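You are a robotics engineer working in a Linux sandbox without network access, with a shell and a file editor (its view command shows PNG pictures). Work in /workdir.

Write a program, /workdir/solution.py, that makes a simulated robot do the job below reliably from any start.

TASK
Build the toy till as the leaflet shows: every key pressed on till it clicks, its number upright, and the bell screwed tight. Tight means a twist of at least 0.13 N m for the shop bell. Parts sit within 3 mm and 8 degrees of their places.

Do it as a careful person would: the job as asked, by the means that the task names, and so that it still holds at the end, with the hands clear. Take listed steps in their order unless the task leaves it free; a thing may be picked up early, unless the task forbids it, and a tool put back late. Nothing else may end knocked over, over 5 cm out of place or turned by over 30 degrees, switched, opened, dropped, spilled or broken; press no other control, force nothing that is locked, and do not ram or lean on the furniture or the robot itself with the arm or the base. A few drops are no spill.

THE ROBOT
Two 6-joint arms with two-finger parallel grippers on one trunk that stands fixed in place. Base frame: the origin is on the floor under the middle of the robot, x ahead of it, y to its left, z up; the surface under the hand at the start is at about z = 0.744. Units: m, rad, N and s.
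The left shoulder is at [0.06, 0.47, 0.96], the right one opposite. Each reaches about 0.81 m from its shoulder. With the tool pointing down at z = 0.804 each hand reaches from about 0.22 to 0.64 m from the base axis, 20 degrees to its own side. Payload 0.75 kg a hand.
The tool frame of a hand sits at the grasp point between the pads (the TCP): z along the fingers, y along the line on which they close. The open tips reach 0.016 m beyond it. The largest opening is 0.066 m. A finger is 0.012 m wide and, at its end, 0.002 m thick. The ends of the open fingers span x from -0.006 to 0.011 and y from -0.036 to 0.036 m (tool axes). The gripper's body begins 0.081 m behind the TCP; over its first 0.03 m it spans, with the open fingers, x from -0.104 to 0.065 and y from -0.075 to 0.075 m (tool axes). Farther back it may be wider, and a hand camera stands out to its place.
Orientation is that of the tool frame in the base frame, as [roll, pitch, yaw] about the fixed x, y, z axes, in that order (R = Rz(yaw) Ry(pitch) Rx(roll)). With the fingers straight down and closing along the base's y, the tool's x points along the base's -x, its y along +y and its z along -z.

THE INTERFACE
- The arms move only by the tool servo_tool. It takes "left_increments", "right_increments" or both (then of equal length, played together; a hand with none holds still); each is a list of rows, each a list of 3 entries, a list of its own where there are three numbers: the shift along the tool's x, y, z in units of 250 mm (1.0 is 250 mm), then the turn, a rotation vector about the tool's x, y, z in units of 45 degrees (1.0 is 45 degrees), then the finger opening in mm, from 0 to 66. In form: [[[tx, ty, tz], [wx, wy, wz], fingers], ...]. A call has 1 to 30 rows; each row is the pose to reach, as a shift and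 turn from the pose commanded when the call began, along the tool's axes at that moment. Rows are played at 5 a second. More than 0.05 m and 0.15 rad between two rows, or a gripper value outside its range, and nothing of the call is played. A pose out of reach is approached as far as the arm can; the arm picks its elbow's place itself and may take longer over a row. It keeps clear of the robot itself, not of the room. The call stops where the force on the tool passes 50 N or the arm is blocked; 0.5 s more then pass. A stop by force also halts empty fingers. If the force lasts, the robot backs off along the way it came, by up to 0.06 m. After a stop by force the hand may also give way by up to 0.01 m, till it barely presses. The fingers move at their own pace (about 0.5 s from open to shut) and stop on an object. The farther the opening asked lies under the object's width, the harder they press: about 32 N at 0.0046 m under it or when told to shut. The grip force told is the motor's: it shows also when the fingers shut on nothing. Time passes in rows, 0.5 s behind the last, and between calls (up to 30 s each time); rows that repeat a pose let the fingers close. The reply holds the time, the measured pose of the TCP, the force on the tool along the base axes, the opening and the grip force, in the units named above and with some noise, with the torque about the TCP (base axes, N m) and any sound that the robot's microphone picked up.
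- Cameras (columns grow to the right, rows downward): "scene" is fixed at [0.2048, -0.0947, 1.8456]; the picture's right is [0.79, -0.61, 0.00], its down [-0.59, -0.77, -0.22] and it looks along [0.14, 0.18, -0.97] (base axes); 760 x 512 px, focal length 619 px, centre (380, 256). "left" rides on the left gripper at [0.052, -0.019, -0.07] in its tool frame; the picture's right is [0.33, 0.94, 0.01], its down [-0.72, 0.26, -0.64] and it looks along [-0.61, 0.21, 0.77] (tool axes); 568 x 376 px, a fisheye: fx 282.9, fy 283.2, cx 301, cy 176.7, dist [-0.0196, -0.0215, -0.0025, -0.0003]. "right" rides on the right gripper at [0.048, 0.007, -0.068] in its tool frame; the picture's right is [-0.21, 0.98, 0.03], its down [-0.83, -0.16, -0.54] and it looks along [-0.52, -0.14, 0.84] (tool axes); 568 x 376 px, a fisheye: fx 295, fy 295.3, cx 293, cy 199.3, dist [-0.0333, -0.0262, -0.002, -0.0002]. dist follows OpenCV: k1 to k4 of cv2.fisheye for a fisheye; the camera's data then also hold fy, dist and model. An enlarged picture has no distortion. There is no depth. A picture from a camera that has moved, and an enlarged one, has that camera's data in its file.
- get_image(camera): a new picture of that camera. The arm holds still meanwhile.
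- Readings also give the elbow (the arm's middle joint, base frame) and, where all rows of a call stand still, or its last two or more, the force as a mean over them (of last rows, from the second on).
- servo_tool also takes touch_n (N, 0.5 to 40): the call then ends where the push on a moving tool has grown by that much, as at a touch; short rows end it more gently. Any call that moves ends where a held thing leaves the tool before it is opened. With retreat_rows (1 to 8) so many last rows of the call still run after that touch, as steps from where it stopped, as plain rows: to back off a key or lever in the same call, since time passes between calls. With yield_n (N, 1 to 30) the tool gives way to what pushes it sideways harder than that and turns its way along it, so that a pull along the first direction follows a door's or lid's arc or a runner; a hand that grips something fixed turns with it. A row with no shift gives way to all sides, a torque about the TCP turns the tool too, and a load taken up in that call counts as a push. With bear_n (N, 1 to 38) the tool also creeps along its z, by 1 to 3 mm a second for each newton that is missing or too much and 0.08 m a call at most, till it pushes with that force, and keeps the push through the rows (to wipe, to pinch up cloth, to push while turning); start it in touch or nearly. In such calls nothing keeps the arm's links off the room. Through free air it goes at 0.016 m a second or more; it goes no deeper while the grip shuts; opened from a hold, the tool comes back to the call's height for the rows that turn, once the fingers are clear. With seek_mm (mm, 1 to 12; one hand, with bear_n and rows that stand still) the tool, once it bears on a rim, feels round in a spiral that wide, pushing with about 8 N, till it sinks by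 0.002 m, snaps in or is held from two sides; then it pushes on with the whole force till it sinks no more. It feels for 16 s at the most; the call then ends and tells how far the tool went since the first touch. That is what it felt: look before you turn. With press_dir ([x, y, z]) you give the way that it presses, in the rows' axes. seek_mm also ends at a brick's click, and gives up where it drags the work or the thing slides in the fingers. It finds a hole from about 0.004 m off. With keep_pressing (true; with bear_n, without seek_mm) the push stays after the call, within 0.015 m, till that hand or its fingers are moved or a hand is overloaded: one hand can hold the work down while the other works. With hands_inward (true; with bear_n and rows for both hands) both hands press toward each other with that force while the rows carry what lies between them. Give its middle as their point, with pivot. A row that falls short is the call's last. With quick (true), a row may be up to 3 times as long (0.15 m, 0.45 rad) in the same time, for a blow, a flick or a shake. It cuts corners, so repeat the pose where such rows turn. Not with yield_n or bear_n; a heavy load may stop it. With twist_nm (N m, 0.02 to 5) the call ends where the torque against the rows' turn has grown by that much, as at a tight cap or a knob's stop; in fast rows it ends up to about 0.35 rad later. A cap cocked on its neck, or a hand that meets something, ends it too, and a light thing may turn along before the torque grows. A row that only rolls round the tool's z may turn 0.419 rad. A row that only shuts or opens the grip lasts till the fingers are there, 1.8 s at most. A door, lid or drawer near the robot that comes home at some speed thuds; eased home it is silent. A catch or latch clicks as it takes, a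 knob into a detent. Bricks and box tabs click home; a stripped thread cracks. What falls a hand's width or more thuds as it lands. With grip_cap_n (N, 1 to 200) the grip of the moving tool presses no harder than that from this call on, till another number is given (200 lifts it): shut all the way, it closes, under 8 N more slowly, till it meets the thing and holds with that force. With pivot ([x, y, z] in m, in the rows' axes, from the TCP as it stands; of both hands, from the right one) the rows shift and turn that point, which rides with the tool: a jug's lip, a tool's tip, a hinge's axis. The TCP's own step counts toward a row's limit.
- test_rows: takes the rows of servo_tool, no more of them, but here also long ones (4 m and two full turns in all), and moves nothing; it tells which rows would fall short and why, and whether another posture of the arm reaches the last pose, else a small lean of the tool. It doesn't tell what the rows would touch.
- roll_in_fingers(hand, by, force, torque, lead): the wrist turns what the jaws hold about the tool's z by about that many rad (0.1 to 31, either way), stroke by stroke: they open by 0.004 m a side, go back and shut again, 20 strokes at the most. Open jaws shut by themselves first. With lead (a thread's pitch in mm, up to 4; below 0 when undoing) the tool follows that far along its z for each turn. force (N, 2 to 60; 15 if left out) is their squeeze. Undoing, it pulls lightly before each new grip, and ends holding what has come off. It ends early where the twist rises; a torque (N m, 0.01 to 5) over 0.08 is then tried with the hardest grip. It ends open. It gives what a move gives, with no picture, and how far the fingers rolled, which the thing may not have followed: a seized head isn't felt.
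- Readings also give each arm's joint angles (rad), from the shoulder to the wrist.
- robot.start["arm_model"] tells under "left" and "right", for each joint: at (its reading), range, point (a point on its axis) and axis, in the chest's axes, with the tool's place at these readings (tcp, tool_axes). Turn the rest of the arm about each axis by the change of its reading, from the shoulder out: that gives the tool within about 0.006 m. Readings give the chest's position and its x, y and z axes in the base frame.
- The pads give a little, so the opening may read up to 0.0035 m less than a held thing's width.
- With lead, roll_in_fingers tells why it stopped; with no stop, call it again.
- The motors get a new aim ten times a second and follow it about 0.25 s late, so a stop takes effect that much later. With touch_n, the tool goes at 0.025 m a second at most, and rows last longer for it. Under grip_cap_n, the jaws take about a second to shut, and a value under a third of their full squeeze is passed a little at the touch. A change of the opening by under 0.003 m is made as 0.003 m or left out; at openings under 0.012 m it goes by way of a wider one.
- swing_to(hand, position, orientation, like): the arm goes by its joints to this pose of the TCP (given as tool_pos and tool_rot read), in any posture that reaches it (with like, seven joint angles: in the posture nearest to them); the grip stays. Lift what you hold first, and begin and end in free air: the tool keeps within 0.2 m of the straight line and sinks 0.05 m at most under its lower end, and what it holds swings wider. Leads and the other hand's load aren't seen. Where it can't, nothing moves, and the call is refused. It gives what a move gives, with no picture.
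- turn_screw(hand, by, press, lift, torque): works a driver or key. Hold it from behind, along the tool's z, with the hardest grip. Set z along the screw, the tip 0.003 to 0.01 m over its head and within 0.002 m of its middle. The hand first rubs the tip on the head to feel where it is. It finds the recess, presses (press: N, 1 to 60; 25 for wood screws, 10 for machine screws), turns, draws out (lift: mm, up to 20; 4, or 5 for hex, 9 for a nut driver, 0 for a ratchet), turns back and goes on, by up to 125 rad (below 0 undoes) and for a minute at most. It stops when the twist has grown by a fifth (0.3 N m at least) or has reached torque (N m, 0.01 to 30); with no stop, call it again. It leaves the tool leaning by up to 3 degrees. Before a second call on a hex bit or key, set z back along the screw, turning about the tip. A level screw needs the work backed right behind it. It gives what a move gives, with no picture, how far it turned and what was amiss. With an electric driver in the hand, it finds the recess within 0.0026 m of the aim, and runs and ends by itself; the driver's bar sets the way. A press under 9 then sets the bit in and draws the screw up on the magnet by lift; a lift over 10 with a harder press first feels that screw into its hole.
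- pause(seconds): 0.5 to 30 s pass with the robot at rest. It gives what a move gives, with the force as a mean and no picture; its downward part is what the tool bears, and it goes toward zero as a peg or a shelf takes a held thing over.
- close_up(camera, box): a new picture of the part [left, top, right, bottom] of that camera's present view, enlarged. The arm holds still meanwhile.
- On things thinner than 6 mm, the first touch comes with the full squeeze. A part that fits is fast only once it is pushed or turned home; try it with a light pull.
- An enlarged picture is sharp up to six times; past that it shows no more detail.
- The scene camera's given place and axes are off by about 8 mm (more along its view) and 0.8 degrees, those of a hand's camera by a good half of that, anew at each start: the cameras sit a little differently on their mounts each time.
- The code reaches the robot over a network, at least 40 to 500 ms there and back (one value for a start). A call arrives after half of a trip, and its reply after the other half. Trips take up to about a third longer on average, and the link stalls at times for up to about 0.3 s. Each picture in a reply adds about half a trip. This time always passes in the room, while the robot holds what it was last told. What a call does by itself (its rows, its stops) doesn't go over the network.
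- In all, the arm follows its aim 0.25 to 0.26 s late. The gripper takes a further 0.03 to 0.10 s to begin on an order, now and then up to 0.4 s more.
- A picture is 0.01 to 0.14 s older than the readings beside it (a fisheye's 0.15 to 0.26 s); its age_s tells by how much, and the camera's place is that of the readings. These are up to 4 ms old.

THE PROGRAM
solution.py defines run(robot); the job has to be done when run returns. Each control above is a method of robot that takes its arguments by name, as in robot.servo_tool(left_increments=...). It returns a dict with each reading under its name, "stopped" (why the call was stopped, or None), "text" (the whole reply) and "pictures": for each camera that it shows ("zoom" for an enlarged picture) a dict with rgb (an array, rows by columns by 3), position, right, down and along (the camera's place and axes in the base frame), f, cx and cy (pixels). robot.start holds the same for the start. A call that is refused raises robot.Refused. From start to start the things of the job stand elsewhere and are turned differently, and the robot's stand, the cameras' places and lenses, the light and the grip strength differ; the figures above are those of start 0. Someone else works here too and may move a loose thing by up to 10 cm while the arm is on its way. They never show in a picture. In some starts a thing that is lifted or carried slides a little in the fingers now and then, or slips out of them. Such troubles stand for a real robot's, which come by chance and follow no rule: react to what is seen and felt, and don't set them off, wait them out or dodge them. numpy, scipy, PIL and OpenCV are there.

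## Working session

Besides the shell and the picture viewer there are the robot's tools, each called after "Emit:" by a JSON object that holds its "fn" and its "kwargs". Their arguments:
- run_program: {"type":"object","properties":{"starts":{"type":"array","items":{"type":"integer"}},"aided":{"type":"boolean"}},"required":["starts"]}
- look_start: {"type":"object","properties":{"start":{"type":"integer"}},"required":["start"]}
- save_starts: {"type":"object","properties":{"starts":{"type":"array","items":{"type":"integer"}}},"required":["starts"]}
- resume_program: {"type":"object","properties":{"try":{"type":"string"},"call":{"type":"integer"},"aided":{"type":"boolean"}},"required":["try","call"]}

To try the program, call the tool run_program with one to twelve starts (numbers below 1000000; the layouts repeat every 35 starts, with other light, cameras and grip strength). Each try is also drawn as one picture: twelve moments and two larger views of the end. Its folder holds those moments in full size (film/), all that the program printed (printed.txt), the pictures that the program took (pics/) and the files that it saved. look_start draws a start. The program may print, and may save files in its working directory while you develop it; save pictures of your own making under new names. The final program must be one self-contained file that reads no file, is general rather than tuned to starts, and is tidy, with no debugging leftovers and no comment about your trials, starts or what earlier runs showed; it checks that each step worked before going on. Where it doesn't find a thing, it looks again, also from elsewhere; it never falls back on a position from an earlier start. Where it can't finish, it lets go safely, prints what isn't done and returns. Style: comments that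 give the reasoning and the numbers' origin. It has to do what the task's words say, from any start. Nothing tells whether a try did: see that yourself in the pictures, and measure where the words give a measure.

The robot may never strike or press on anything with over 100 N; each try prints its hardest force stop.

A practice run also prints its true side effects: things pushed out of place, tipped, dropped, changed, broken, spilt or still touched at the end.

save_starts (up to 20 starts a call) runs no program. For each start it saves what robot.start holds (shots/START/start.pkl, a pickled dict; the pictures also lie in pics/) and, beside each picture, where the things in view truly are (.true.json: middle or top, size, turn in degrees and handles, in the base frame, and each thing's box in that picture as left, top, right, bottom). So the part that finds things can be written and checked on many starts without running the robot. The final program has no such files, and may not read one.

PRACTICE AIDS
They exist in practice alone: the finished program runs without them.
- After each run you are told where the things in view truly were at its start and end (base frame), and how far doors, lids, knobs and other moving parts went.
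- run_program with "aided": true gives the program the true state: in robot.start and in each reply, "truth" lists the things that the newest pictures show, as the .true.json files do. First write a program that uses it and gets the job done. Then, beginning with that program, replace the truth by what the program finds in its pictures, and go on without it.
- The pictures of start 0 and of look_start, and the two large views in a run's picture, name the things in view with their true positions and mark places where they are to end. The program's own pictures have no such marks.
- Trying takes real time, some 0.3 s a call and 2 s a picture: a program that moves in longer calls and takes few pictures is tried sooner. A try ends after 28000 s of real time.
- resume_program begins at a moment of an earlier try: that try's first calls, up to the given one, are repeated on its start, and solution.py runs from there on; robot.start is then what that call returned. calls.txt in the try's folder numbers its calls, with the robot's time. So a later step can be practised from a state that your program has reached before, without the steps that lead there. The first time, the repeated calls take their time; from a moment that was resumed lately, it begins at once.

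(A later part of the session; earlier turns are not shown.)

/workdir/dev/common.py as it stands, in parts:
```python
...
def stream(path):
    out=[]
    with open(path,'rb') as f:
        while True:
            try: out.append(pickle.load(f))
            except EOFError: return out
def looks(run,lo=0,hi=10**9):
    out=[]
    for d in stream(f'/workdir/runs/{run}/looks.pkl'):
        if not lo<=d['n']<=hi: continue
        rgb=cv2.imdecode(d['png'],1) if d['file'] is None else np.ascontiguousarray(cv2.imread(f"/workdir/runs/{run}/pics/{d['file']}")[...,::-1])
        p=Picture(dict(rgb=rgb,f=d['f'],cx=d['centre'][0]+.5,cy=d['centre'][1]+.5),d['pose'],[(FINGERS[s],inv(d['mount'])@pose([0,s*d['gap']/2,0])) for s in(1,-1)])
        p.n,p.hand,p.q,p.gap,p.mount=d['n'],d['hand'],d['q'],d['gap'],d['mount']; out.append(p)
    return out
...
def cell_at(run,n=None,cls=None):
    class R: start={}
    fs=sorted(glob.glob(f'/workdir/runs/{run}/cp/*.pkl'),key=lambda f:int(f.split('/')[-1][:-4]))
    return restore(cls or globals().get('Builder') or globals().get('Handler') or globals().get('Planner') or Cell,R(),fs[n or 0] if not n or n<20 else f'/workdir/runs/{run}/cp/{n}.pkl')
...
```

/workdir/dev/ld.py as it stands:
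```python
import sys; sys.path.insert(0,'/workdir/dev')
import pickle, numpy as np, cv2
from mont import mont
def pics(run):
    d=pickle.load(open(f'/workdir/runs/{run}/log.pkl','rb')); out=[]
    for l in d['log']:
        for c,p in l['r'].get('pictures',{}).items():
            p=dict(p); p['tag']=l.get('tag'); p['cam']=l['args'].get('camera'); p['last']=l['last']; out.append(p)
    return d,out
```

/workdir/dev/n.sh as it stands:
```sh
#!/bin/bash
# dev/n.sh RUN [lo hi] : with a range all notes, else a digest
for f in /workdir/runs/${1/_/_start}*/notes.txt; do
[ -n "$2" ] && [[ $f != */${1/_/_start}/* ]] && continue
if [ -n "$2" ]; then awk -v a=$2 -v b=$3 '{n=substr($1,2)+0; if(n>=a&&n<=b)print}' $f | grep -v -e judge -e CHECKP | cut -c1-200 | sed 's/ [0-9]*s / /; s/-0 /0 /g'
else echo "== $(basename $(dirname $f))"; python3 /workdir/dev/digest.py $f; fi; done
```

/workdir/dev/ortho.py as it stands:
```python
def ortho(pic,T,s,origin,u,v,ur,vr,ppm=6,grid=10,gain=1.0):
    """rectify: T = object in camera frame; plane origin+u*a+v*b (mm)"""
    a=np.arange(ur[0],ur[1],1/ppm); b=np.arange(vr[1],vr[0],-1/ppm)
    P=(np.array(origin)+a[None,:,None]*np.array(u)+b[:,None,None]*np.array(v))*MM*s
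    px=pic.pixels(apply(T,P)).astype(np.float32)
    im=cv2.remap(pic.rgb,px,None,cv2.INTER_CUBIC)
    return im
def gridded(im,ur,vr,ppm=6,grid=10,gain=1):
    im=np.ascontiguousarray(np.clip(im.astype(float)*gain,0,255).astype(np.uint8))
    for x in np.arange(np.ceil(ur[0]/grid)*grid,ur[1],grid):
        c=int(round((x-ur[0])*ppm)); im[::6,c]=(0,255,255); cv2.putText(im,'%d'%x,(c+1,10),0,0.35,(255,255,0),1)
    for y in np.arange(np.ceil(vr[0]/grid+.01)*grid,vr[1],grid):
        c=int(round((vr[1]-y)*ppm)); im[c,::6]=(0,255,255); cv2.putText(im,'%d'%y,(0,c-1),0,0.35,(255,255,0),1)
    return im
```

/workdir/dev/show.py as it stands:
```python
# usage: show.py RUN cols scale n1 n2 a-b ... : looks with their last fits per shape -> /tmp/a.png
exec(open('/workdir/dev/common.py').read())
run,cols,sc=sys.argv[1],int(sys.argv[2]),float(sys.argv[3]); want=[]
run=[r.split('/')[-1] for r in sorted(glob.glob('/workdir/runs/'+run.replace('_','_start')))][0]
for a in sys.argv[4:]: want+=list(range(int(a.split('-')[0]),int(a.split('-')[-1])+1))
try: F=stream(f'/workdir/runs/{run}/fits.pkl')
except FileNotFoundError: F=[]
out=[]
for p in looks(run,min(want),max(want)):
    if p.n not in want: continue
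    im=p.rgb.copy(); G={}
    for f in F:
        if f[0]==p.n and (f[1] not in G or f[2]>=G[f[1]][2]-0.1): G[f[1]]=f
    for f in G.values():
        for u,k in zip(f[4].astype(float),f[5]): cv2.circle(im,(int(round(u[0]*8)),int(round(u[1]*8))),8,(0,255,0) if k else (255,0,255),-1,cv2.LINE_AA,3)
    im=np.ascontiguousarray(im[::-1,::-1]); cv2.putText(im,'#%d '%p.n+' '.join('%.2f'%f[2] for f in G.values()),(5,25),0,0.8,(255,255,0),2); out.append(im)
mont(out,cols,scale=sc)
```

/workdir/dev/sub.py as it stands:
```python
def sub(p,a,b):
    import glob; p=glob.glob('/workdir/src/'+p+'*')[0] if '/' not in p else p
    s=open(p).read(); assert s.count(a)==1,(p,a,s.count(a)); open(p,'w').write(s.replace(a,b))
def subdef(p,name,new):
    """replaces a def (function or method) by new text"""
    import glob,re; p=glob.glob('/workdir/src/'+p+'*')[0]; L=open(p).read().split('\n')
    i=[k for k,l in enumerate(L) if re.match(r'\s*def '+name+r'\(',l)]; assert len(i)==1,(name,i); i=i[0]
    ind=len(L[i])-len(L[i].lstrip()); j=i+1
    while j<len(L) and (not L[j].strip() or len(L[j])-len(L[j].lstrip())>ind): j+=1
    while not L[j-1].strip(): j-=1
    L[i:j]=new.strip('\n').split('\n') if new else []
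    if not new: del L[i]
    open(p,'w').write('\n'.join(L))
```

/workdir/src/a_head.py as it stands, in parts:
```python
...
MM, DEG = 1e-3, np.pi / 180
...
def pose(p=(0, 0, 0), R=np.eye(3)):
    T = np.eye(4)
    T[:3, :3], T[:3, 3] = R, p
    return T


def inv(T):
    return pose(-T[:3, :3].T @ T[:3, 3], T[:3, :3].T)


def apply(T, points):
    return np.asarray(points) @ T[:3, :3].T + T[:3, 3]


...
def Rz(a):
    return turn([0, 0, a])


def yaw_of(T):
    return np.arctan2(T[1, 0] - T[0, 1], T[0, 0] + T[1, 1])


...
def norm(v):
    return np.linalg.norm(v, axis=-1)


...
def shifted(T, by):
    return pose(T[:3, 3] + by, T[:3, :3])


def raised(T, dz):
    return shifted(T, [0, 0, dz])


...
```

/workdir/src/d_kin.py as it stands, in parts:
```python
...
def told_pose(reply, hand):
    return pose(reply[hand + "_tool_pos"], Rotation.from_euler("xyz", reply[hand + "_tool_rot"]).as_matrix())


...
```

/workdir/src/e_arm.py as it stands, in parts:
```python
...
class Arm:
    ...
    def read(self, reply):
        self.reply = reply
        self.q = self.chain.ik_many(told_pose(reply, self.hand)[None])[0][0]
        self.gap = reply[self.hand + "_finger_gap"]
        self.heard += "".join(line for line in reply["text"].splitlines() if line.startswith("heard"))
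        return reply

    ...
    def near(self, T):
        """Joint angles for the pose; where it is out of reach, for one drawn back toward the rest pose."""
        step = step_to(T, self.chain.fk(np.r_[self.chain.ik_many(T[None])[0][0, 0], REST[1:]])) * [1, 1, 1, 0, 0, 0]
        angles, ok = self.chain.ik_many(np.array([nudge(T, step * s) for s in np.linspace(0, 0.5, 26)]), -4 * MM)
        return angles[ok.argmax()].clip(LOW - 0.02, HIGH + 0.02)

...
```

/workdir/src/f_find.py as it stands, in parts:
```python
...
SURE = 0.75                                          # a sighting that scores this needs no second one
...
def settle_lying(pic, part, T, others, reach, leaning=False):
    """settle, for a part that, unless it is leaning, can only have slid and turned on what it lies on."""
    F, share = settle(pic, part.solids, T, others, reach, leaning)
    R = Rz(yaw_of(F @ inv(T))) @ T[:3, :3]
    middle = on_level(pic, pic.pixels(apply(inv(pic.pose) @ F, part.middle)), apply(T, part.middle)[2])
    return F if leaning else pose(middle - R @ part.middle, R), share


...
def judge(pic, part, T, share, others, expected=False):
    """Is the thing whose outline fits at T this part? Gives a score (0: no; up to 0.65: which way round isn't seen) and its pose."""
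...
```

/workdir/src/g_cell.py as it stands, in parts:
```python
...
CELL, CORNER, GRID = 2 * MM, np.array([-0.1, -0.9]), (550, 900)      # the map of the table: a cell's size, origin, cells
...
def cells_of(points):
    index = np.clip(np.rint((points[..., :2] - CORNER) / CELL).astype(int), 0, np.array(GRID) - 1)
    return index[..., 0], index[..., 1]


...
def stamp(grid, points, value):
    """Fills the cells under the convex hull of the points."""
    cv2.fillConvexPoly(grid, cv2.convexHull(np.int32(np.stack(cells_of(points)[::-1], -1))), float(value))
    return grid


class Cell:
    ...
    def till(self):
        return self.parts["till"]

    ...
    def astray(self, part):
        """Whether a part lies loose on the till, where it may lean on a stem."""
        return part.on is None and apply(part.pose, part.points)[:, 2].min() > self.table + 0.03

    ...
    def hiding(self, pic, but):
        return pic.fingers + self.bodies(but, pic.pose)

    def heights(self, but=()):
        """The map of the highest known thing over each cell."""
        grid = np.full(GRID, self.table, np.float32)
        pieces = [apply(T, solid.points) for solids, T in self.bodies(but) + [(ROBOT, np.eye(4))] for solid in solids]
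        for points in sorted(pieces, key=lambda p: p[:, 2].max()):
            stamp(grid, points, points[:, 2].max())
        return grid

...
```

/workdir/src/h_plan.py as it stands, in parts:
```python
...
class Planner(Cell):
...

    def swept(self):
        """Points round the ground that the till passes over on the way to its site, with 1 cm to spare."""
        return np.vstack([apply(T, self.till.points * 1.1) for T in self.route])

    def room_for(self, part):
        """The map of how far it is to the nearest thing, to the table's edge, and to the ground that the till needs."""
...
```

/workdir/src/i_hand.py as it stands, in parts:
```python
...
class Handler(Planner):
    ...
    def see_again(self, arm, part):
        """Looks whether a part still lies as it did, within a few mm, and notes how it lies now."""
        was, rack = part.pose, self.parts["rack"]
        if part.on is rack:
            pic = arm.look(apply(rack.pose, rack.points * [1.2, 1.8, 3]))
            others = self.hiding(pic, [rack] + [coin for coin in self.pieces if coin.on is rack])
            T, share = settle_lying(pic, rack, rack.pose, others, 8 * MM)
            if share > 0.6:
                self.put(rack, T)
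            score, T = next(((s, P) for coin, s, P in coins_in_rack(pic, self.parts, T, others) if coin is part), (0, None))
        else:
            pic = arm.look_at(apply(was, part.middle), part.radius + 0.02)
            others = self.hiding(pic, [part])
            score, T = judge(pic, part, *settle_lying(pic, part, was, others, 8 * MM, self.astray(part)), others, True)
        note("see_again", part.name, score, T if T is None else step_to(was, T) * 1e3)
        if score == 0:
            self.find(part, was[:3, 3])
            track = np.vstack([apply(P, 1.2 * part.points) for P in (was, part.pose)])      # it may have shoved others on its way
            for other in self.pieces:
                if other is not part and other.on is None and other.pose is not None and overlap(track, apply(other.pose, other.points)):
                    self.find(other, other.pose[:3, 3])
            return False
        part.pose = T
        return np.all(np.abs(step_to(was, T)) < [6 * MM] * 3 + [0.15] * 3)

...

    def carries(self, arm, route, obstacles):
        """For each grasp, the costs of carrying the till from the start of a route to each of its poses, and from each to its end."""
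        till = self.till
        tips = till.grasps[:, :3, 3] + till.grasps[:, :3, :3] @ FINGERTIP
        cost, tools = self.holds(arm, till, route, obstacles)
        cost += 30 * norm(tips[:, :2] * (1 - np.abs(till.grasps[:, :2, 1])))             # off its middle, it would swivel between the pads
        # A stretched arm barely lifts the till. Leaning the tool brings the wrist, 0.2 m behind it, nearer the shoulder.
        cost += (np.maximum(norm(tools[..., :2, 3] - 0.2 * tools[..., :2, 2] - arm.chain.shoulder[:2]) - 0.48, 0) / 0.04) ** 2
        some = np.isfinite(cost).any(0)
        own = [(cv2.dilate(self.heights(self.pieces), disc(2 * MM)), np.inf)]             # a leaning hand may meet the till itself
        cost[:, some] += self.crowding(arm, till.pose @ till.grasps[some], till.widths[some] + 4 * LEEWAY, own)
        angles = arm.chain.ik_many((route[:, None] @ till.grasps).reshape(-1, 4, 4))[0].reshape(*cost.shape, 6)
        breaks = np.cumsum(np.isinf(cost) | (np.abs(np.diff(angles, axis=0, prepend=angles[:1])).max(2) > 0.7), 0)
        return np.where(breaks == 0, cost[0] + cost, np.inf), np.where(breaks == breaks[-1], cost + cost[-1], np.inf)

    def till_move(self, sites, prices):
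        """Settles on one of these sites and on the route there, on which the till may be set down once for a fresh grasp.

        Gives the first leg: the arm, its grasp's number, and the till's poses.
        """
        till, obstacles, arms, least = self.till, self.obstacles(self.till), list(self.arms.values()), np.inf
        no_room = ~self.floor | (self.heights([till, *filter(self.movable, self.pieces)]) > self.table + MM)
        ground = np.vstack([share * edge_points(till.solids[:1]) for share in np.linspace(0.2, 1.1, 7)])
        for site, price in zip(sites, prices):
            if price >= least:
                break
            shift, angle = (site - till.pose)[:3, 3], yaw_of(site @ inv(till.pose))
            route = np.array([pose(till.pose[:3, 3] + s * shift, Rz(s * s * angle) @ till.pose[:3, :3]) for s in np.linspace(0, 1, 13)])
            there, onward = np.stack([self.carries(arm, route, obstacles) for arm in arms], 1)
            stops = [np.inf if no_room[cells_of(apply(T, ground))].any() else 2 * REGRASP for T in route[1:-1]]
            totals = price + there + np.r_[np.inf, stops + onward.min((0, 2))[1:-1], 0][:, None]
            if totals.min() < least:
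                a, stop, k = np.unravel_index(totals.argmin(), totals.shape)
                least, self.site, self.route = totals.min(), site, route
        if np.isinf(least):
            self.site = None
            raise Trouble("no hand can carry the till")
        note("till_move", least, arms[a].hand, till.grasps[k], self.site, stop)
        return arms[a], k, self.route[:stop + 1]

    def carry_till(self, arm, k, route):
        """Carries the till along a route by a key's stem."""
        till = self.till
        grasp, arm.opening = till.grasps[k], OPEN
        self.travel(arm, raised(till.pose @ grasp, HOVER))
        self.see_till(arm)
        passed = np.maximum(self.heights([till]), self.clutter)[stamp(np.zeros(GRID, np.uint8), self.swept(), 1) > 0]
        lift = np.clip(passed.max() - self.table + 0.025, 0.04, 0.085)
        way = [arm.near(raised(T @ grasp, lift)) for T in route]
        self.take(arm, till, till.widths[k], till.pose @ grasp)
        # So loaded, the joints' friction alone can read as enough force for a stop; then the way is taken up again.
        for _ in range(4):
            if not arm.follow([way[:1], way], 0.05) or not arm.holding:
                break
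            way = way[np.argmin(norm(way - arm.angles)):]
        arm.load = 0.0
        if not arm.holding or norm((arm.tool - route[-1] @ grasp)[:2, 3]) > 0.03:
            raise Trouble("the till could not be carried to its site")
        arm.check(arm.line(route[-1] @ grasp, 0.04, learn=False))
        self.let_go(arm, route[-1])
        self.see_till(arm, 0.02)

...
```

View /tmp/a.png

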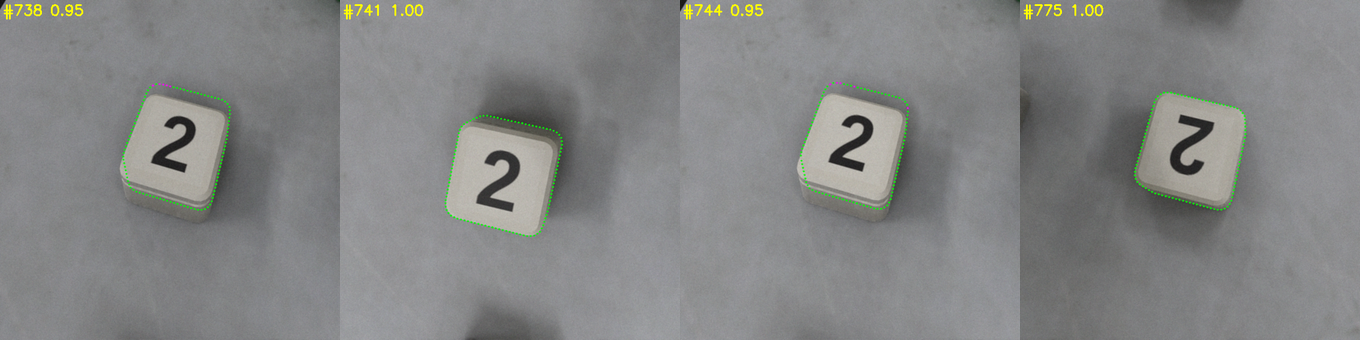

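```bash
cd /workdir && sed -n '119,301p' src/f_find.py; sed -n '/^class Fit/,$p' src/c_vision.py
```

```text
def in_reach(point):
    """Within 0.81 m of a shoulder, and ahead of the robot's own plate."""
    return point[0] > 0.15 and np.hypot(point[0] - 0.06, abs(point[1]) - 0.47) < 0.81


def settle(pic, solids, T, others, reach, leaning=False):
    """Fits a shape that is at rest near pose T. Gives its pose and the share of its outline found.

    The cameras' tilt is good to 0.01 rad, and their height is better known than a small outline tells it;
    only a shape that may be leaning on something is given more freedom.
    """
    radius = max(norm(solid.points[:, :2]).max() for solid in solids)
    height, tilt = (3 * MM, 0.12) if leaning else (0.015 * radius, 0.01)
    for slack in (0.8 * MM, 0.3 * MM):
        spread = max(reach, 3 * MM)
        prior = belief([spread, spread, height, tilt, tilt, min(spread / radius, 0.2)], T)
        fit = fit_shape(pic, solids, inv(pic.pose) @ T, prior, reach, others, slack)
        T, reach = pic.pose @ fit.T, 1.5 * MM
    return T, fit.share


def settle_lying(pic, part, T, others, reach, leaning=False):
    """settle, for a part that, unless it is leaning, can only have slid and turned on what it lies on."""
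    F, share = settle(pic, part.solids, T, others, reach, leaning)
    R = Rz(yaw_of(F @ inv(T))) @ T[:3, :3]
    middle = on_level(pic, pic.pixels(apply(inv(pic.pose) @ F, part.middle)), apply(T, part.middle)[2])
    return F if leaning else pose(middle - R @ part.middle, R), share


def locate(pic, part, pixel, reach, level, rests, others, leaning):
    """The best fit of a part that lies on a level, in any of these ways, about this pixel."""
    back, guesses = inv(pic.pose), []
    for rest, period in rests:
        for yaw in np.arange(0, period - 1e-3, 15 * DEG):
            T = pose([0, 0, level], Rz(yaw)) @ rest
            middle = apply(T, part.middle)
            T = shifted(T, on_level(pic, pixel, middle[2]) - middle)
            per_m = pic.f / (back @ T)[2, 3]
            points, normals, owners = outline(pic, (part.solids, back @ T), others, max(3, part.radius * per_m / 10))
            if len(points) >= 12:
                looks = np.array([LOOKS[part.solids[k].look] for k in owners])
                shift, _, score = best_shift(pic, pic.pixels(apply(back @ T, points)), normals, looks,
                                             max(reach, min(0.6 * part.radius, 0.03)) * per_m)
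                guesses.append((score, shifted(T, on_level(pic, pixel + shift, middle[2]) - on_level(pic, pixel, middle[2]))))
    fits = [settle_lying(pic, part, T, others, 0.15 * part.radius, leaning) for _, T in sorted(guesses, key=lambda g: -g[0])[:3]]
    return max(fits, key=lambda f: f[1], default=(None, 0))


def seen_on(pic, T, points, normal, others):
    """Log colours of points on a face of the body at T, and which of them the camera sees."""
    seen = apply(inv(pic.pose) @ T, points)
    facing = unit(pic.pose[:3, 3] - apply(T, points)) @ (T[:3, :3] @ normal) > 0.17
    clear = first_hits(seen / seen[:, 2:], others)[0] > seen[:, 2] - MM
    return sample(pic.log, pic.pixels(seen)[None])[0], facing & clear & pic.inside(pic.pixels(seen), 2)


def sign_match(pic, part, T, others):
    """How well the key's top at pose T shows its sign (1 is perfect, below 0 another sign); None where it can't be seen."""
    grid = (np.indices((42, 42))[::-1].reshape(2, -1).T - 20.5) / 2
    logs, visible = seen_on(pic, T, np.c_[grid, np.full(len(grid), 7.5)] * MM * part.scale, Z, others)
    if visible[np.abs(grid).max(1) < 8].mean() < 0.9:
        return None
    ink = np.exp(logs[:, 0]).reshape(42, 42) * (1 if part.colour in ("blue", "green") else -1)
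    if ink[6:-6, 6:-6].std() < 0.08 * abs(ink.mean()):
        return 0.0

    def match(name, quarters=0):
        return cv2.matchTemplate(cv2.GaussianBlur(np.rot90(ink, quarters), (0, 0), 0.7), SIGNS[name], cv2.TM_CCOEFF_NORMED).max()

    rivals = [match(name, k) for row in KEY_ROWS if part.name in row for name in row for k in range(4)]
    return match(part.name) if match(part.name) >= max(rivals, default=0) else -max(rivals, default=0)


def screen_match(pic, part, T, others):
    """How well the display at pose T shows a screen in front, none behind, and a hole below, none on top."""
    def face(points, normal):
        logs, visible = seen_on(pic, T, np.array(points) * MM * part.scale, normal, others)
        return logs[visible] if visible.mean() > 0.4 else None

    tests = []
    for side in (-1, 1):
        logs = face([(x, 12 * side, z) for z in (-6, 1, 8) for x in range(-28, 29, 4)], side * Y)
        if logs is not None:
            tests.append((np.median(logs[:, 2] - logs[:, 0]) < 0.25) == (side < 0))
        middle, beside = (face([(x, y, 20 * side) for x in (-d, d) for y in (-3, 3)], side * Z) for d in (3, 18))
        if middle is not None and beside is not None:
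            tests.append((middle.mean() < beside.mean() - 0.2) == (side < 0))
    return 0.0 if not all(tests) else 1.0 if len(tests) == 2 else None


def knob_match(pic, part, T, others):
    """Whether the drawer at pose T shows its blue knob in front, and none behind; None where neither end can be seen."""
    ends = apply(inv(pic.pose) @ T, np.array([(0, -70, 25), (0, 70, 25)]) * MM * part.scale)
    visible = first_hits(ends / ends[:, 2:], [(part.solids[:1], inv(pic.pose) @ T)] + others)[0] > ends[:, 2]
    visible &= pic.inside(pic.pixels(ends), 2)
    blue = tints_of(pic, sample(pic.blurred(3), pic.pixels(ends)[None])[0]) == BLUE
    return float(np.all((blue == [True, False])[visible])) if visible.any() else None


def inside_of(pic, part, T, others):
    """The visible pixels of a grid over the inner part of a body's picture, and their share of that grid."""
    body = inv(pic.pose) @ T
    solids = part.solids[:2 if part.name == "bell" else 1]
    px = pic.pixels(apply(body, np.vstack([solid.points for solid in solids])))
    grid = px.min(0) + np.ptp(px, axis=0) * np.indices((24, 24)).reshape(2, -1).T / 23
    grid = grid[first_hits(pic.rays(grid), [(solids, body)])[1] >= 0]
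    grid = grid.mean(0) + 0.85 * (grid - grid.mean(0))
    which = first_hits(pic.rays(grid), [(solids, body)] + others)[1]
    visible = (which < len(solids)) & pic.inside(grid, 2)
    return grid[None, visible], visible.mean()


def speckled(pic, pixels):
    """Whether there is no smooth place among the pixels. On the floor's speckles, any outline finds edges."""
    grain = cv2.blur(np.abs(pic.blurred(1.5) - pic.blurred(3))[..., 1], (11, 11))
    return np.percentile(sample(grain, pixels), 15) > 0.006


def judge(pic, part, T, share, others, expected=False):
    """Is the thing whose outline fits at T this part? Gives a score (0: no; up to 0.65: which way round isn't seen) and its pose."""
    pixels, in_view = inside_of(pic, part, T, others) if share > 0.6 else (None, 0)
    if in_view < 0.45:
        return 0.0, T
    logs = sample(pic.log, pixels)[0]
    coloured = np.isin(tints_of(pic, logs), TINTS[part.colour]).mean()
    mottle = np.ptp(np.percentile(logs[:, 1], [4, 96]))
    note("judge", part.name, T, share, in_view, coloured, mottle)
    # Chrome mirrors the lamps and the dark robot; the post and the roll are plain. Glare and shade can
    # spoil both signs, so where the part is expected, a good outline is enough.
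    alike = coloured > 0.4 and {"bell": mottle > 0.6, "post": mottle < 0.85, "roll": mottle < 0.85}.get(part.name, True)
    if not (alike or expected and share > 0.8) or part.name in ("post", "roll", *SLOTS) and speckled(pic, pixels):
        return 0.0, T
    by_outline = in_view * share ** 3 * (expected or share > 0.75)       # without marks, it takes nearly all of it to be sure
    if len(part.lookalikes) == 1:
        return by_outline, T
    # Of the turns with the same outline, take one whose marks are seen, else one that has them out of sight;
    # of equals, the first, which is T itself.
    marks = {"drawer": knob_match, "display": screen_match}.get(part.name, sign_match)
    matches = [marks(pic, part, T @ S, others) for S in part.lookalikes]
    best = int(np.argmax([(0.7 if match is None else match) - 1e-3 * k for k, match in enumerate(matches)]))
    if matches[best] is None:
        return 0.65 * by_outline * (min(match or 0 for match in matches) > -0.75), T @ part.lookalikes[best]
    return share * min(1, in_view + 0.25) * matches[best] * (matches[best] > 0.7), T @ part.lookalikes[best]


def identify(pic, point, length, level, candidates, others, fallen, leaning):
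    """Which of the candidate parts lies about this point? Gives judge's verdict and the part."""
    pixel, fits, verdicts = pic.pixels(apply(inv(pic.pose), point)), {}, []
    for part in candidates:
        if part.radius not in fits:                  # keys of one colour share a fit
            fits[part.radius] = locate(pic, part, pixel, abs(length / 2 - part.radius), level,
                                       part.rests if fallen else part.rests[:1], others, leaning)
        score, T = judge(pic, part, *fits[part.radius], others)
        verdicts.append((score * (fallen or score > 0 and T[2, 2] > 0.9), T, part))
    return max(verdicts, key=lambda v: v[0])


def coins_in_rack(pic, parts, T, others):
    """The coins seen in the slots of the rack at pose T, as (coin, score, pose). The slots are 47.5 mm apart.

    Against the rack's own wood, in whatever light, silver is bluer, and copper is redder than brass is.
    """
    def place(name, x):
        return T @ pose(np.array([x, 0, SLOTS[name][1] / 2 + 4]) * MM * rack.scale)

    rack, steps = parts["rack"], {}
    wood, visible = seen_on(pic, T, np.array([(x, y, 13) for x in (-70, -24, 24, 70) for y in (-15, 15)]) * MM * rack.scale, Z, others)
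    others = others + [(rack.solids, inv(pic.pose) @ T)]
    for x in (-47.5, 0, 47.5):
        pixels, in_view = inside_of(pic, parts["brown"], place("brown", x), others)
        if in_view > 0.6 and visible.sum() > 3:
            steps[x] = np.median(sample(pic.log, pixels)[0], 0) - np.median(wood[visible], 0)
    redness = {x: r - g - 0.15 * (g - b) for x, (r, g, b) in steps.items() if r > -0.6 and r - b > 0.12}
    names = {x: "silver" for x, (r, g, b) in steps.items() if r > -0.6 and b - r > 0.15}
    names.update({x: "brown" if red > (np.mean([*redness.values()]) if len(redness) == 2 else 0.14) else "gold" for x, red in redness.items()})
    for x, name in names.items():
        fit = fit_shape(pic, parts[name].solids, inv(pic.pose) @ place(name, x),
                        belief([2 * MM, 0.7 * MM, 0.5 * MM, 0.05, 0.001, 0.02]), 2 * MM, others, 0.3 * MM)
        note("coin", name, steps[x], fit.share)
        if fit.share > 0.6:
            yield parts[name], fit.share, pic.pose @ fit.T
class Fit:
    """A shape's pose in the camera's frame, the share of its outline found, and how sure the pose is."""

    def __init__(self, T, share=0.0, information=np.zeros((6, 6)), found=None):
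        self.T, self.share, self.information, self.found = T, share, information, found


def belief(spread, axes=np.eye(3)):
    """A prior from standard deviations of shift and turn in a frame in which the shape has these axes."""
    both = np.kron(np.eye(2), axes[:3, :3])
    return both.T @ np.diag(1 / np.square(spread)) @ both


def fit_shape(pic, solids, guess, prior, reach, others=(), slack=0.25 * MM):
    """Moves the guessed pose till the shape's outlines lie on the picture's edges.

    prior: how sure the guess is (inverse covariance of shift and turn in the shape's axes);
    reach: how far off the guess may be, across the view; others: bodies that may hide it.
    """
    T = guess
    spacing = np.clip(len(outline(pic, (solids, T), others, 6)[0]) / 6, 2, 6)          # in pixels; closer on a small outline
    points, normals, owners = outline(pic, (solids, T), others, spacing)
    if len(points) < 12:
        return Fit(guess)
    looks = np.array([LOOKS.get(s.look, (0, 0, 0, 0)) for s in solids])
    seen = apply(T, points)
    per_m = pic.f / np.median(seen[:, 2])
    fine = max(slack * per_m, 0.7)
    shift, grain, _ = best_shift(pic, pic.pixels(seen), normals, looks[owners], reach * per_m)
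    T = shifted(T, np.r_[shift / per_m, 0])
    wide = max(2.5 * grain, 4 * fine)
    for widths in ([wide, wide, wide * 0.7], np.geomspace(wide * 0.6, 1.5 * fine, 4), [1.5 * fine, fine, fine]):
        points, normals, owners = outline(pic, (solids, T), others, spacing)
        if len(points) < 12:
            return Fit(guess)
        start = pic.pixels(apply(T, points))
        offsets, strengths = edge_peaks(pic, start, normals, looks[owners], int(2.5 * widths[0]) + 1)
        rows = np.arange(len(points))
        for width in widths:
            seen = apply(T, points)
            misses = offsets - np.sum((pic.pixels(seen) - start) * normals, 1)[:, None]
            merit = strengths * np.exp(-0.5 * (misses / (1.5 * width)) ** 2)
            best = merit.argmax(1)
            miss, weight = misses[rows, best], np.minimum(merit[rows, best], 1)
            slope = np.c_[normals, -np.sum(normals * seen[:, :2], 1) / seen[:, 2]] * pic.f / seen[:, 2:]
            slope = slope @ T[:3, :3]
            J = np.c_[slope, np.cross(points, slope)]
            # Neighbouring points err alike, so about four of them count as one reading.
            Jw = J * (weight / (4 * width * fine))[:, None]
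            information = Jw.T @ J
            T = nudge(T, np.linalg.solve(information + prior, Jw.T @ miss + prior @ step_to(T, guess)))
    good = (strengths[rows, best] > 0) & (np.abs(miss) < 2 * fine)
    found = points, normals, owners, start + offsets[rows, best, None] * normals, good
    return Fit(T, good.mean(), information, found)
```

```bash
cd /workdir && cat > /tmp/t.py <<'EOF'
exec(open('/workdir/dev/common.py').read())
import re
ims=[]
for run in sorted(glob.glob('/workdir/runs/0[34][0569]_*')):
    r=run.split('/')[-1]; txt=open(run+'/notes.txt').read()
    m=re.search(r'#(\d+) \d+s CHECKPOINT parked',txt)
    if not m: continue
    c=cell_at(r,int(m.group(1)))
    if not len(c.route): continue
    H=np.maximum(c.heights([c.till]), c.clutter)
    per=[int(1e3*(H[stamp(np.zeros(GRID,np.uint8),apply(T,c.till.points*1.1),1)>0].max()-c.table)) for T in c.route]
    per0=[int(1e3*(H[stamp(np.zeros(GRID,np.uint8),apply(T,c.till.points),1)>0].max()-c.table)) for T in c.route]
    n=int(re.search(r'#(\d+) \d+s grip till',txt).group(1))
    calls={k:(name,a,rep) for k,name,a,rep in stream(run+'/calls.pkl') if n<=k<=n+4}
    h='left' if 'left_increments' in calls[n][1] else 'right'
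    T=told_pose(calls[n][2],h); w=T[:2,3]-0.2*T[:2,2]-c.arms[h].chain.shoulder[:2]
    print(r,'scale %.2f'%c.scale,h[0],'wrist %.3f'%norm(w),[(round(1e3*(calls[k][2][h+'_tool_pos'][2]-T[2,3])),(calls[k][2]['stopped'] or '')[4:9]) for k in range(n+1,n+4) if h+'_tool_pos' in calls[k][2]], (per,per0) if max(per)>0 else '')
    if max(per)>30: 
        im=np.zeros(GRID+(3,),np.uint8); im[c.floor]=(90,90,90); im[c.clutter>c.table+MM]=(150,100,40); im[c.heights()>c.table+MM]=(60,120,220)
        for P in c.route[::2]: cv2.polylines(im,[cv2.convexHull(np.int32(np.stack(cells_of(apply(P,c.till.points))[::-1],-1)))],True,(255,255,0))
        ims.append(im[::-1,::-1][100:420,300:600])
cv2.imwrite('/tmp/a.png',np.hstack(ims)[...,::-1])
EOF
OMP_NUM_THREADS=1 python3 /tmp/t.py
```

```text
035_start87 scale 1.04 r wrist 0.494 [(34, ''), (36, ''), (34, '')] 
035_start88 scale 1.00 r wrist 0.541 [(41, ''), (49, ''), (53, '')] 
035_start89 scale 0.93 l wrist 0.577 [(39, ''), (38, ''), (-2, '')] 
035_start90 scale 1.07 r wrist 0.496 [(37, ''), (41, ''), (42, '')] 
035_start91 scale 1.08 l wrist 0.577 [(0, 'ped i'), (21, ''), (25, '')] 
035_start92 scale 0.92 r wrist 0.490 [(37, ''), (1, ''), (1, '')] 
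035_start93 scale 1.00 r wrist 0.488 [(37, ''), (37, ''), (37, '')] 
035_start94 scale 0.96 r wrist 0.534 [(32, ''), (44, ''), (45, '')] 
036_start113 scale 1.07 r wrist 0.502 [(39, ''), (41, ''), (4, '')] Traceback (most recent call last):
  File "/tmp/t.py", line 13, in <module>
    n=int(re.search(r'#(\d+) \d+s grip till',txt).group(1))
          ^^^^^^^^^^^^^^^^^^^^^^^^^^^^^^^^^^^^^^^^^^^^^
AttributeError: 'NoneType' object has no attribute 'group'
```

View /tmp/a.png

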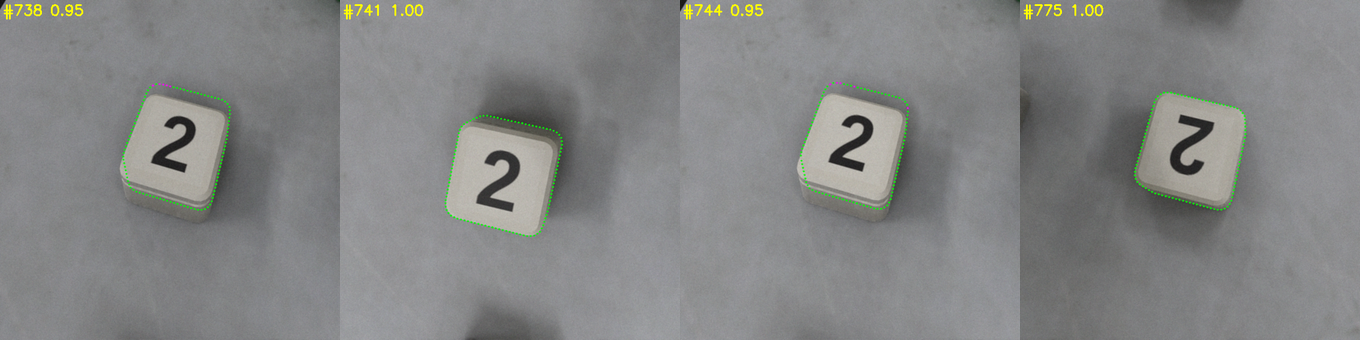

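```bash
cd /workdir && sed -i "s/    if not m: continue/    if not m or 'grip till' not in txt: continue/" /tmp/t.py && OMP_NUM_THREADS=1 python3 /tmp/t.py | tail -n +10
```

```text
036_start68 scale 0.94 l wrist 0.498 [(85, ''), (90, ''), (1, '')] ([0, 0, 0, 0, 0, 29, 70, 90, 90, 70, 55, 0, 0], [0, 0, 0, 0, 0, 0, 29, 70, 70, 70, 40, 0, 0])
036_start69 scale 0.93 l wrist 0.550 [(43, ''), (45, ''), (46, '')] 
036_start95 scale 1.07 l wrist 0.508 [(32, ''), (-2, ''), (-2, '')] 
036_start97 scale 0.97 r wrist 0.523 [(40, ''), (52, ''), (51, '')] 
036_start98 scale 0.99 l wrist 0.522 [(83, ''), (89, ''), (91, '')] ([0, 0, 0, 0, 0, 0, 0, 70, 160, 0, 0, 0, 0], [0, 0, 0, 0, 0, 0, 0, 29, 0, 0, 0, 0, 0])
039_start100 scale 0.95 r wrist 0.474 [(84, ''), (92, ''), (9, '')] ([55, 0, 0, 55, 55, 55, 10, 0, 0, 0, 0, 0, 0], [0, 0, 0, 0, 0, 0, 0, 0, 0, 0, 0, 0, 0])
039_start106 scale 1.03 l wrist 0.523 [(36, ''), (0, ''), (1, '')] 
039_start108 scale 1.08 r wrist 0.513 [(33, ''), (0, ''), (0, '')] 
039_start126 scale 1.08 l wrist 0.581 [(0, 'ped i'), (20, ''), (-3, '')] 
039_start130 scale 1.07 l wrist 0.523 [(24, ''), (-1, ''), (-2, '')] 
039_start148 scale 1.07 r wrist 0.549 [(43, ''), (46, ''), (4, '')] 
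039_start96 scale 0.98 r wrist 0.559 [(39, ''), (46, ''), (5, '')] 
039_start99 scale 1.07 r wrist 0.508 [(33, ''), (37, ''), (1, '')] 
040_start101 scale 1.05 r wrist 0.437 [(49, 'ped i'), (49, ''), (84, '')] 
040_start102 scale 1.04 l wrist 0.535 [(79, ''), (84, ''), (84, '')] ([0, 0, 0, 0, 40, 70, 120, 55, 40, 90, 0, 0, 0], [0, 0, 0, 0, 0, 70, 90, 0, 0, 70, 0, 0, 0])
040_start105 scale 0.99 r wrist 0.520 [(37, ''), (52, ''), (14, '')] ([0, 0, 0, 0, 0, 0, 0, 0, 0, 0, 12, 0, 0], [0, 0, 0, 0, 0, 0, 0, 0, 0, 0, 0, 0, 0])
040_start107 scale 0.99 r wrist 0.550 [(30, ''), (38, ''), (39, '')] 
040_start109 scale 1.01 r wrist 0.582 [(41, ''), (0, ''), (0, '')] 
040_start110 scale 0.95 l wrist 0.572 [(36, ''), (37, ''), (-1, '')] 
040_start111 scale 1.07 l wrist 0.575 [(21, 'ped i'), (18, 'ped i'), (31, 'ped i')] ([55, 55, 55, 55, 55, 55, 55, 70, 160, 0, 0, 0, 0], [0, 0, 0, 0, 0, 0, 55, 55, 70, 0, 0, 0, 0])
040_start134 scale 1.07 r wrist 0.508 [(36, ''), (43, ''), (1, '')] 
```

View /tmp/a.png

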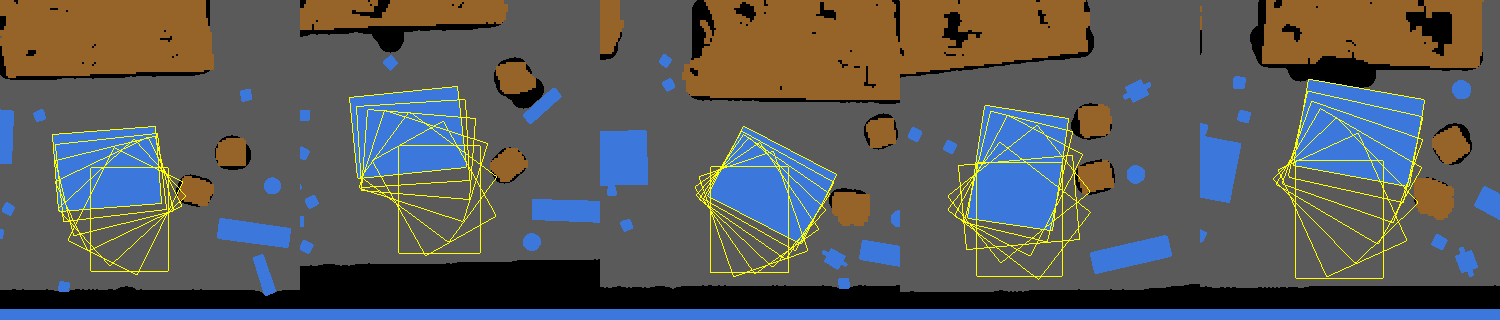

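```bash
cd /workdir && cat > /tmp/e.py <<'EOF'
exec(open('/workdir/dev/sub.py').read())
subdef('h_plan','swept','''
    def swept(self, spread=1.1):
        """Points round the ground that the till passes over on the way to its site; a tenth more is 1 cm to spare."""
        return np.vstack([apply(T, self.till.points * spread) for T in self.route])
''')
sub('i_hand','''        no_room = ~self.floor | (self.heights([till, *filter(self.movable, self.pieces)]) > self.table + MM)
''','''        fixed = np.maximum(self.heights([till, *filter(self.movable, self.pieces)]), self.clutter) > self.table + MM
        no_room = fixed | ~self.floor
''')
sub('i_hand','''            shift, angle = (site - till.pose)[:3, 3], yaw_of(site @ inv(till.pose))
            route = np.array([pose(till.pose[:3, 3] + s * shift, Rz(s * s * angle) @ till.pose[:3, :3]) for s in np.linspace(0, 1, 13)])
''','''            route = min(self.routes_to(site), key=lambda poses: sum(fixed[cells_of(apply(T, ground))].sum() for T in poses[2:]))
''')
sub('i_hand','''    def carries(self, arm''','''    def routes_to(self, site):
        """The till's poses on the way to a site, straight or bowed to a side. It turns late, when it is clear of its neighbours."""
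        start = self.till.pose
        shift, angle = (site - start)[:3, 3], yaw_of(site @ inv(start))
        for bow in (0, 0.02, -0.02, 0.04, -0.04, 0.06, -0.06):
            yield np.array([pose(start[:3, 3] + s * shift + bow * np.sin(np.pi * s) * Y, Rz(s * s * angle) @ start[:3, :3])
                            for s in np.linspace(0, 1, 13)])

    def carries(self, arm''')
sub('i_hand','''        passed = np.maximum(self.heights([till]), self.clutter)[stamp(np.zeros(GRID, np.uint8), self.swept(), 1) > 0]
        lift = np.clip(passed.max() - self.table + 0.025, 0.04, 0.085)
        way = [arm.near(raised(T @ grasp, lift)) for T in route]
''','''        # It is carried low, in case it slips, and lifted higher only if it has to pass over something.
        passed = np.any([stamp(np.zeros(GRID, np.uint8), apply(T, 1.03 * till.points), 1) for T in route[1:]], 0)
        lift = np.clip(np.maximum(self.heights([till]), self.clutter)[passed].max() - self.table + 0.025, 0.035, 0.085)
        way = [arm.near(raised(T @ grasp, min(lift, 0.03 + 0.015 * n))) for n, T in enumerate(route)]
''')
subdef('h_plan','swept','''
    def swept(self):
        """Points round the ground that the till passes over on the way to its site, with 1 cm to spare."""
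        return np.vstack([apply(T, self.till.points * 1.1) for T in self.route])
''')
sub('i_hand','''            score, T = judge(pic, part, *settle_lying(pic, part, was, others, 8 * MM, self.astray(part)), others, True)
''','''            # Where a side is as bright as the table, the outline may settle beside the part; then nearer guesses are tried.
            score, T = -1, None
            for x, y, reach in np.array([(0, 0, 8), (0, 0, 1.5), (3, 0, 1.5), (-3, 0, 1.5), (0, 3, 1.5), (0, -3, 1.5)]) * MM:
                if score < SURE:
                    fit = settle_lying(pic, part, shifted(was, [x, y, 0]), others, reach, self.astray(part))
                    score, T = max((score, T), judge(pic, part, *fit, others, True), key=lambda verdict: verdict[0])
''')
EOF
python3 /tmp/e.py; grep -n "SURE =" src/*.py; cat > /tmp/t2.py <<'EOF'
exec(open('/workdir/dev/common.py').read())
import re
r='040_start109'; txt=open('/workdir/runs/'+r+'/notes.txt').read()
for name in '23':
  n=int(re.search(r'#(\d+) \d+s CHECKPOINT before '+name,txt).group(1))
  c=cell_at(r,n); part=c.parts[name]; was=part.pose
  ns=[int(m) for m in re.findall(r'#(\d+) \d+s see_again '+name,txt) if int(m)>n][:6]
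  for k in ns:
    pic=looks(r,k,k)[0]; others=c.hiding(pic,[part]); out=[]
    for x, y, reach in np.array([(0, 0, 8), (0, 0, 1.5), (3, 0, 1.5), (-3, 0, 1.5), (0, 3, 1.5), (0, -3, 1.5)]) * MM:
        fit = settle_lying(pic, part, shifted(was, [x, y, 0]), others, reach)
        s,T=judge(pic,part,*fit,others,True); out.append('%.2f/%.2f%s'%(s,fit[1],(T-was)[:2,3]*1e3))
    print(name,k,*out)
EOF
OMP_NUM_THREADS=1 python3 /tmp/t2.py; grep -h "see_again" runs/0[34][0569]_*/notes.txt | awk '{ if ($5<0.8) print $4,$5}' | sort | uniq -c | sort -k2 | awk '{printf "%s:%s(%s) ",$2,$3,$1}'
```

```text
src/f_find.py:33:SURE = 0.75                                          # a sighting that scores this needs no second one
2 738 0.36/0.82[1.1 2.4] 0.36/0.82[1.1 2.4] 0.36/0.82[1.1 2.4] 0.36/0.82[1.1 2.4] 0.34/0.81[1.1 2.4] 0.36/0.82[1.1 2.4]
2 741 0.97/1.00[0.5 0. ] 0.97/1.00[0.5 0. ] 0.97/1.00[0.5 0. ] 0.97/1.00[0.5 0. ] 0.97/1.00[0.5 0. ] 0.97/1.00[0.5 0. ]
2 744 0.38/0.84[1.1 2.5] 0.38/0.84[1.1 2.5] 0.37/0.83[1.1 2.5] 0.38/0.84[1.1 2.5] 0.36/0.82[1.1 2.5] 0.38/0.84[1.1 2.5]
2 747 0.97/1.00[ 0.4 -0.4] 0.97/1.00[ 0.4 -0.4] 0.97/1.00[ 0.4 -0.4] 0.97/1.00[ 0.4 -0.4] 0.97/1.00[ 0.4 -0.4] 0.97/1.00[ 0.4 -0.4]
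2 750 0.37/0.83[0.9 2.6] 0.37/0.83[0.9 2.6] 0.36/0.82[0.9 2.6] 0.38/0.84[0.9 2.6] 0.37/0.83[0.9 2.6] 0.38/0.84[0.9 2.6]
2 753 0.97/1.00[ 0.6 -0.1] 0.97/1.00[ 0.6 -0.1] 0.97/1.00[ 0.6 -0.1] 0.97/1.00[ 0.5 -0.1] 0.97/1.00[ 0.6 -0.1] 0.97/1.00[ 0.6 -0.1]
3 797 0.31/0.78[1.1 2.5] 0.30/0.77[1.1 2.5] 0.96/1.00[-0.7 -0.3] 0.32/0.79[1.  2.5] 0.31/0.78[1.1 2.5] 0.30/0.77[1.  2.5]
3 801 0.89/0.93[0.1 0.6] 0.89/0.93[0.1 0.6] 0.89/0.93[0.1 0.6] 0.89/0.93[0.1 0.6] 0.89/0.93[0.1 0.6] 0.89/0.93[0.1 0.6]
3 805 0.34/0.80[0.8 2.5] 0.34/0.80[0.8 2.5] 0.96/1.00[-0.8 -0.1] 0.35/0.81[0.8 2.5] 0.34/0.80[0.8 2.5] 0.96/1.00[-0.8 -0.1]
3 809 0.93/0.97[-0.2  0.6] 0.92/0.96[-0.2  0.6] 0.92/0.96[-0.2  0.6] 0.93/0.97[-0.2  0.6] 0.93/0.97[-0.2  0.6] 0.92/0.96[-0.2  0.6]
3 813 0.38/0.84[1.  2.4] 0.40/0.85[1.  2.4] 0.38/0.84[1.  2.4] 0.38/0.84[1.  2.4] 0.38/0.84[1.  2.4] 0.37/0.83[1.  2.4]
3 817 0.92/0.96[0.5 0.5] 0.91/0.94[0.5 0.5] 0.92/0.95[0.5 0.5] 0.92/0.96[0.5 0.5] 0.91/0.95[0.5 0.5] 0.94/0.98[0.5 0.5]
0:0(1) 0:0.7(1) 2:0(2) 2:0.24(1) 2:0.25(1) 2:0.34(2) 2:0.36(1) 2:0.38(2) 2:0.49(1) 3:0.31(1) 3:0.32(1) 3:0.34(1) 3:0.35(1) 3:0.36(1) 3:0.38(1) 3:0.4(3) 3:0.7(1) 4:0(1) 4:0.67(1) 5:0.78(1) 6:0(1) 7:0(1) 7:0.75(1) 7:0.78(2) 7:0.79(1) 8:0.68(1) 8:0.75(2) 8:0.79(2) 9:0.79(2) bell:0(1) bell:0.32(1) bell:0.38(1) bell:0.4(1) bell:0.51(1) bell:0.56(1) bell:0.58(2) bell:0.61(1) bell:0.65(1) bell:0.66(1) bell:0.67(1) bell:0.68(1) bell:0.7(1) bell:0.76(1) bell:0.77(3) bell:0.79(1) display:0(1) display:0.32(1) display:0.34(1) display:0.35(1) display:0.37(1) display:0.44(1) display:0.46(1) display:0.47(1) display:0.49(1) display:0.51(1) display:0.56(1) display:0.58(1) display:0.59(1) display:0.61(1) display:0.62(1) display:0.64(4) display:0.65(14) drawer:0.61(1) drawer:0.71(1) post:0.76(1) total:0(1) total:0.62(1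) total:0.68(1) total:0.71(1) total:0.72(1) total:0.73(2) total:0.74(1) total:0.76(2) total:0.77(2) total:0.78(2) total:0.79(2) 
```

```bash
cd /workdir && cat > /tmp/e.py <<'EOF'
exec(open('/workdir/dev/sub.py').read())
sub('f_find','''    for slack in (0.8 * MM, 0.3 * MM):
        spread''','''    for slack in (0.8 * MM if reach > 2 * MM else 0.3 * MM, 0.3 * MM):
        spread''')
sub('i_hand','[(0, 0, 8), (0, 0, 1.5), (3, 0, 1.5), (-3, 0, 1.5), (0, 3, 1.5), (0, -3, 1.5)]','[(0, 0, 8), (0, 0, 1), (2, 0, 1), (-2, 0, 1), (0, 2, 1), (0, -2, 1)]')
EOF
python3 /tmp/e.py; sed -i 's/\[(0, 0, 8).*1.5)\]/[(0, 0, 8), (0, 0, 1), (2, 0, 1), (-2, 0, 1), (0, 2, 1), (0, -2, 1)]/' /tmp/t2.py; OMP_NUM_THREADS=1 python3 /tmp/t2.py | awk 'NR%2==1'; OMP_NUM_THREADS=1 python3 dev/show.py 040_110 4 0.6 915 919 961 964; dev/n.sh 040_110 908 1000 | cut -c1-130 | grep -v "see_till\|steer"
```

```text
2 738 0.36/0.82[1.1 2.4] 0.95/1.00[-0.4 -0.7] 0.95/1.00[-0.4 -0.7] 0.95/1.00[-0.4 -0.7] 0.34/0.81[1.2 2.4] 0.95/1.00[-0.4 -0.7]
2 744 0.38/0.84[1.1 2.5] 0.94/0.99[-0.5 -0.6] 0.94/0.99[-0.5 -0.6] 0.95/1.00[-0.5 -0.6] 0.38/0.84[1.1 2.5] 0.94/0.99[-0.5 -0.6]
2 750 0.37/0.83[0.9 2.6] 0.95/1.00[-0.7 -0.5] 0.95/1.00[-0.7 -0.5] 0.95/1.00[-0.7 -0.5] 0.35/0.81[0.9 2.6] 0.95/1.00[-0.7 -0.5]
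3 797 0.31/0.78[1.1 2.5] 0.96/1.00[-0.7 -0.3] 0.96/1.00[-0.7 -0.3] 0.96/1.00[-0.7 -0.3] 0.31/0.78[1.1 2.5] 0.96/1.00[-0.7 -0.3]
3 805 0.34/0.80[0.8 2.5] 0.96/1.00[-0.8 -0.1] 0.96/1.00[-0.8 -0.1] 0.96/1.00[-0.8 -0.1] 0.37/0.83[0.9 2.5] 0.96/1.00[-0.8 -0.1]
3 813 0.38/0.84[1.  2.4] 0.96/1.00[-0.7 -0.4] 0.96/1.00[-0.7 -0.4] 0.96/1.00[-0.7 -0.4] 0.40/0.85[1.  2.4] 0.96/1.00[-0.7 -0.4]
#912 slide_in roll 2 <0.3 -0.7 9.0 y-0.1 t1.0>
#915 see_held roll 0.56 29 [0.15 0.05 2.2 4.3 0.91 5.1]
#918 slide_in roll 2 <-0.1 -0.8 6.5 y0.2 t0.6>
#921 see_held roll 0.59 29 [0.03 -0.01 -0.22 2.2 -0.03 2.5]
#926 slide_in roll 2 <-0.5 -0.8 6.3 y-0.0 t0.6>
#929 see_held roll 0.56 29 [-0.03 0.05 -0.27 2.5 0.39 2.3]
#932 slide_in roll 2 <-0.7 -0.6 7.5 y-0.1 t0.7>
#935 see_held roll 0.55 29 [-0.14 -0.04 -0.02 2.8 -0.24 3.2]
#940 slide_in roll 2 <-0.1 -0.6 6.5 y0.1 t0.6>
#943 see_held roll 0.59 29 [-0.14 -0.02 -0.03 2.1 -0.17 2.4]
#946 slide_in roll 2 <-0.5 -0.6 6.6 y-0.0 t0.6>
#949 see_held roll 0.54 29 [-0.03 -0.02 -0.02 0.02 -0.16 0.1]
#952 slide_in roll 2 <-0.4 -0.4 6.7 y0.0 t0.9>
#955 see_held roll 0.57 29 [0.05 -0.03 -0.62 1.1 -0.85 1.4]
#958 slide_in roll 2 <-2.0 -0.7 8.3 y0.0 t1.1>
#959 TROUBLE the roll doesn't go into its seat
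#961 see_held roll 0.56 29 [0.36 -0.07 -0.07 2 -1.4 2.4]
#964 see_held roll 0.47 29 [-0.91 0 0.07 1.4 -0.54 2.1]
#965 set_down 0
#966 down [0.64 0.67 2.8]
#973 find_till_again 0.9 <399.4 26.0 746.8 y-165.4 t0.6>
#973 plan roll right 1.7 5.9 <718.4 -316.9 771.6 y156.7 t142.5> <396.0 -132.0 762.0 y90.0 t0.0>
#976 see_again roll 1 [-9.2 -4.8 0 0 0 46.9]
#976 plan roll right 1.7 6.3 <727.5 -315.8 771.1 y159.4 t135.0> <332.0 -124.0 762.0 y120.0 t0.0>
#978 see_again roll 0.98 [0.09 0.03 0 0 0 3.6]
#982 grip roll 28.9 30.1 33.4
#984 see_held roll 0.98 28.9 [-0.02 0.23 0.57 6.5 3.6 6.8]
#988 see_held roll 1 28.9 [0.19 -0.04 -0.07 0.8 0.78 1.6]
#989 set_down 0
#990 down [0.29 -0.23 0.02]
#994 plan roll right 0.05 0.82 <330.3 -121.1 771.6 y-60.0 t180.0> None
#996 see_again roll 0.92 [0.9 -1.8 0 0 0 9.2]
#1000 grip roll 28.9 30.1 33.2
```

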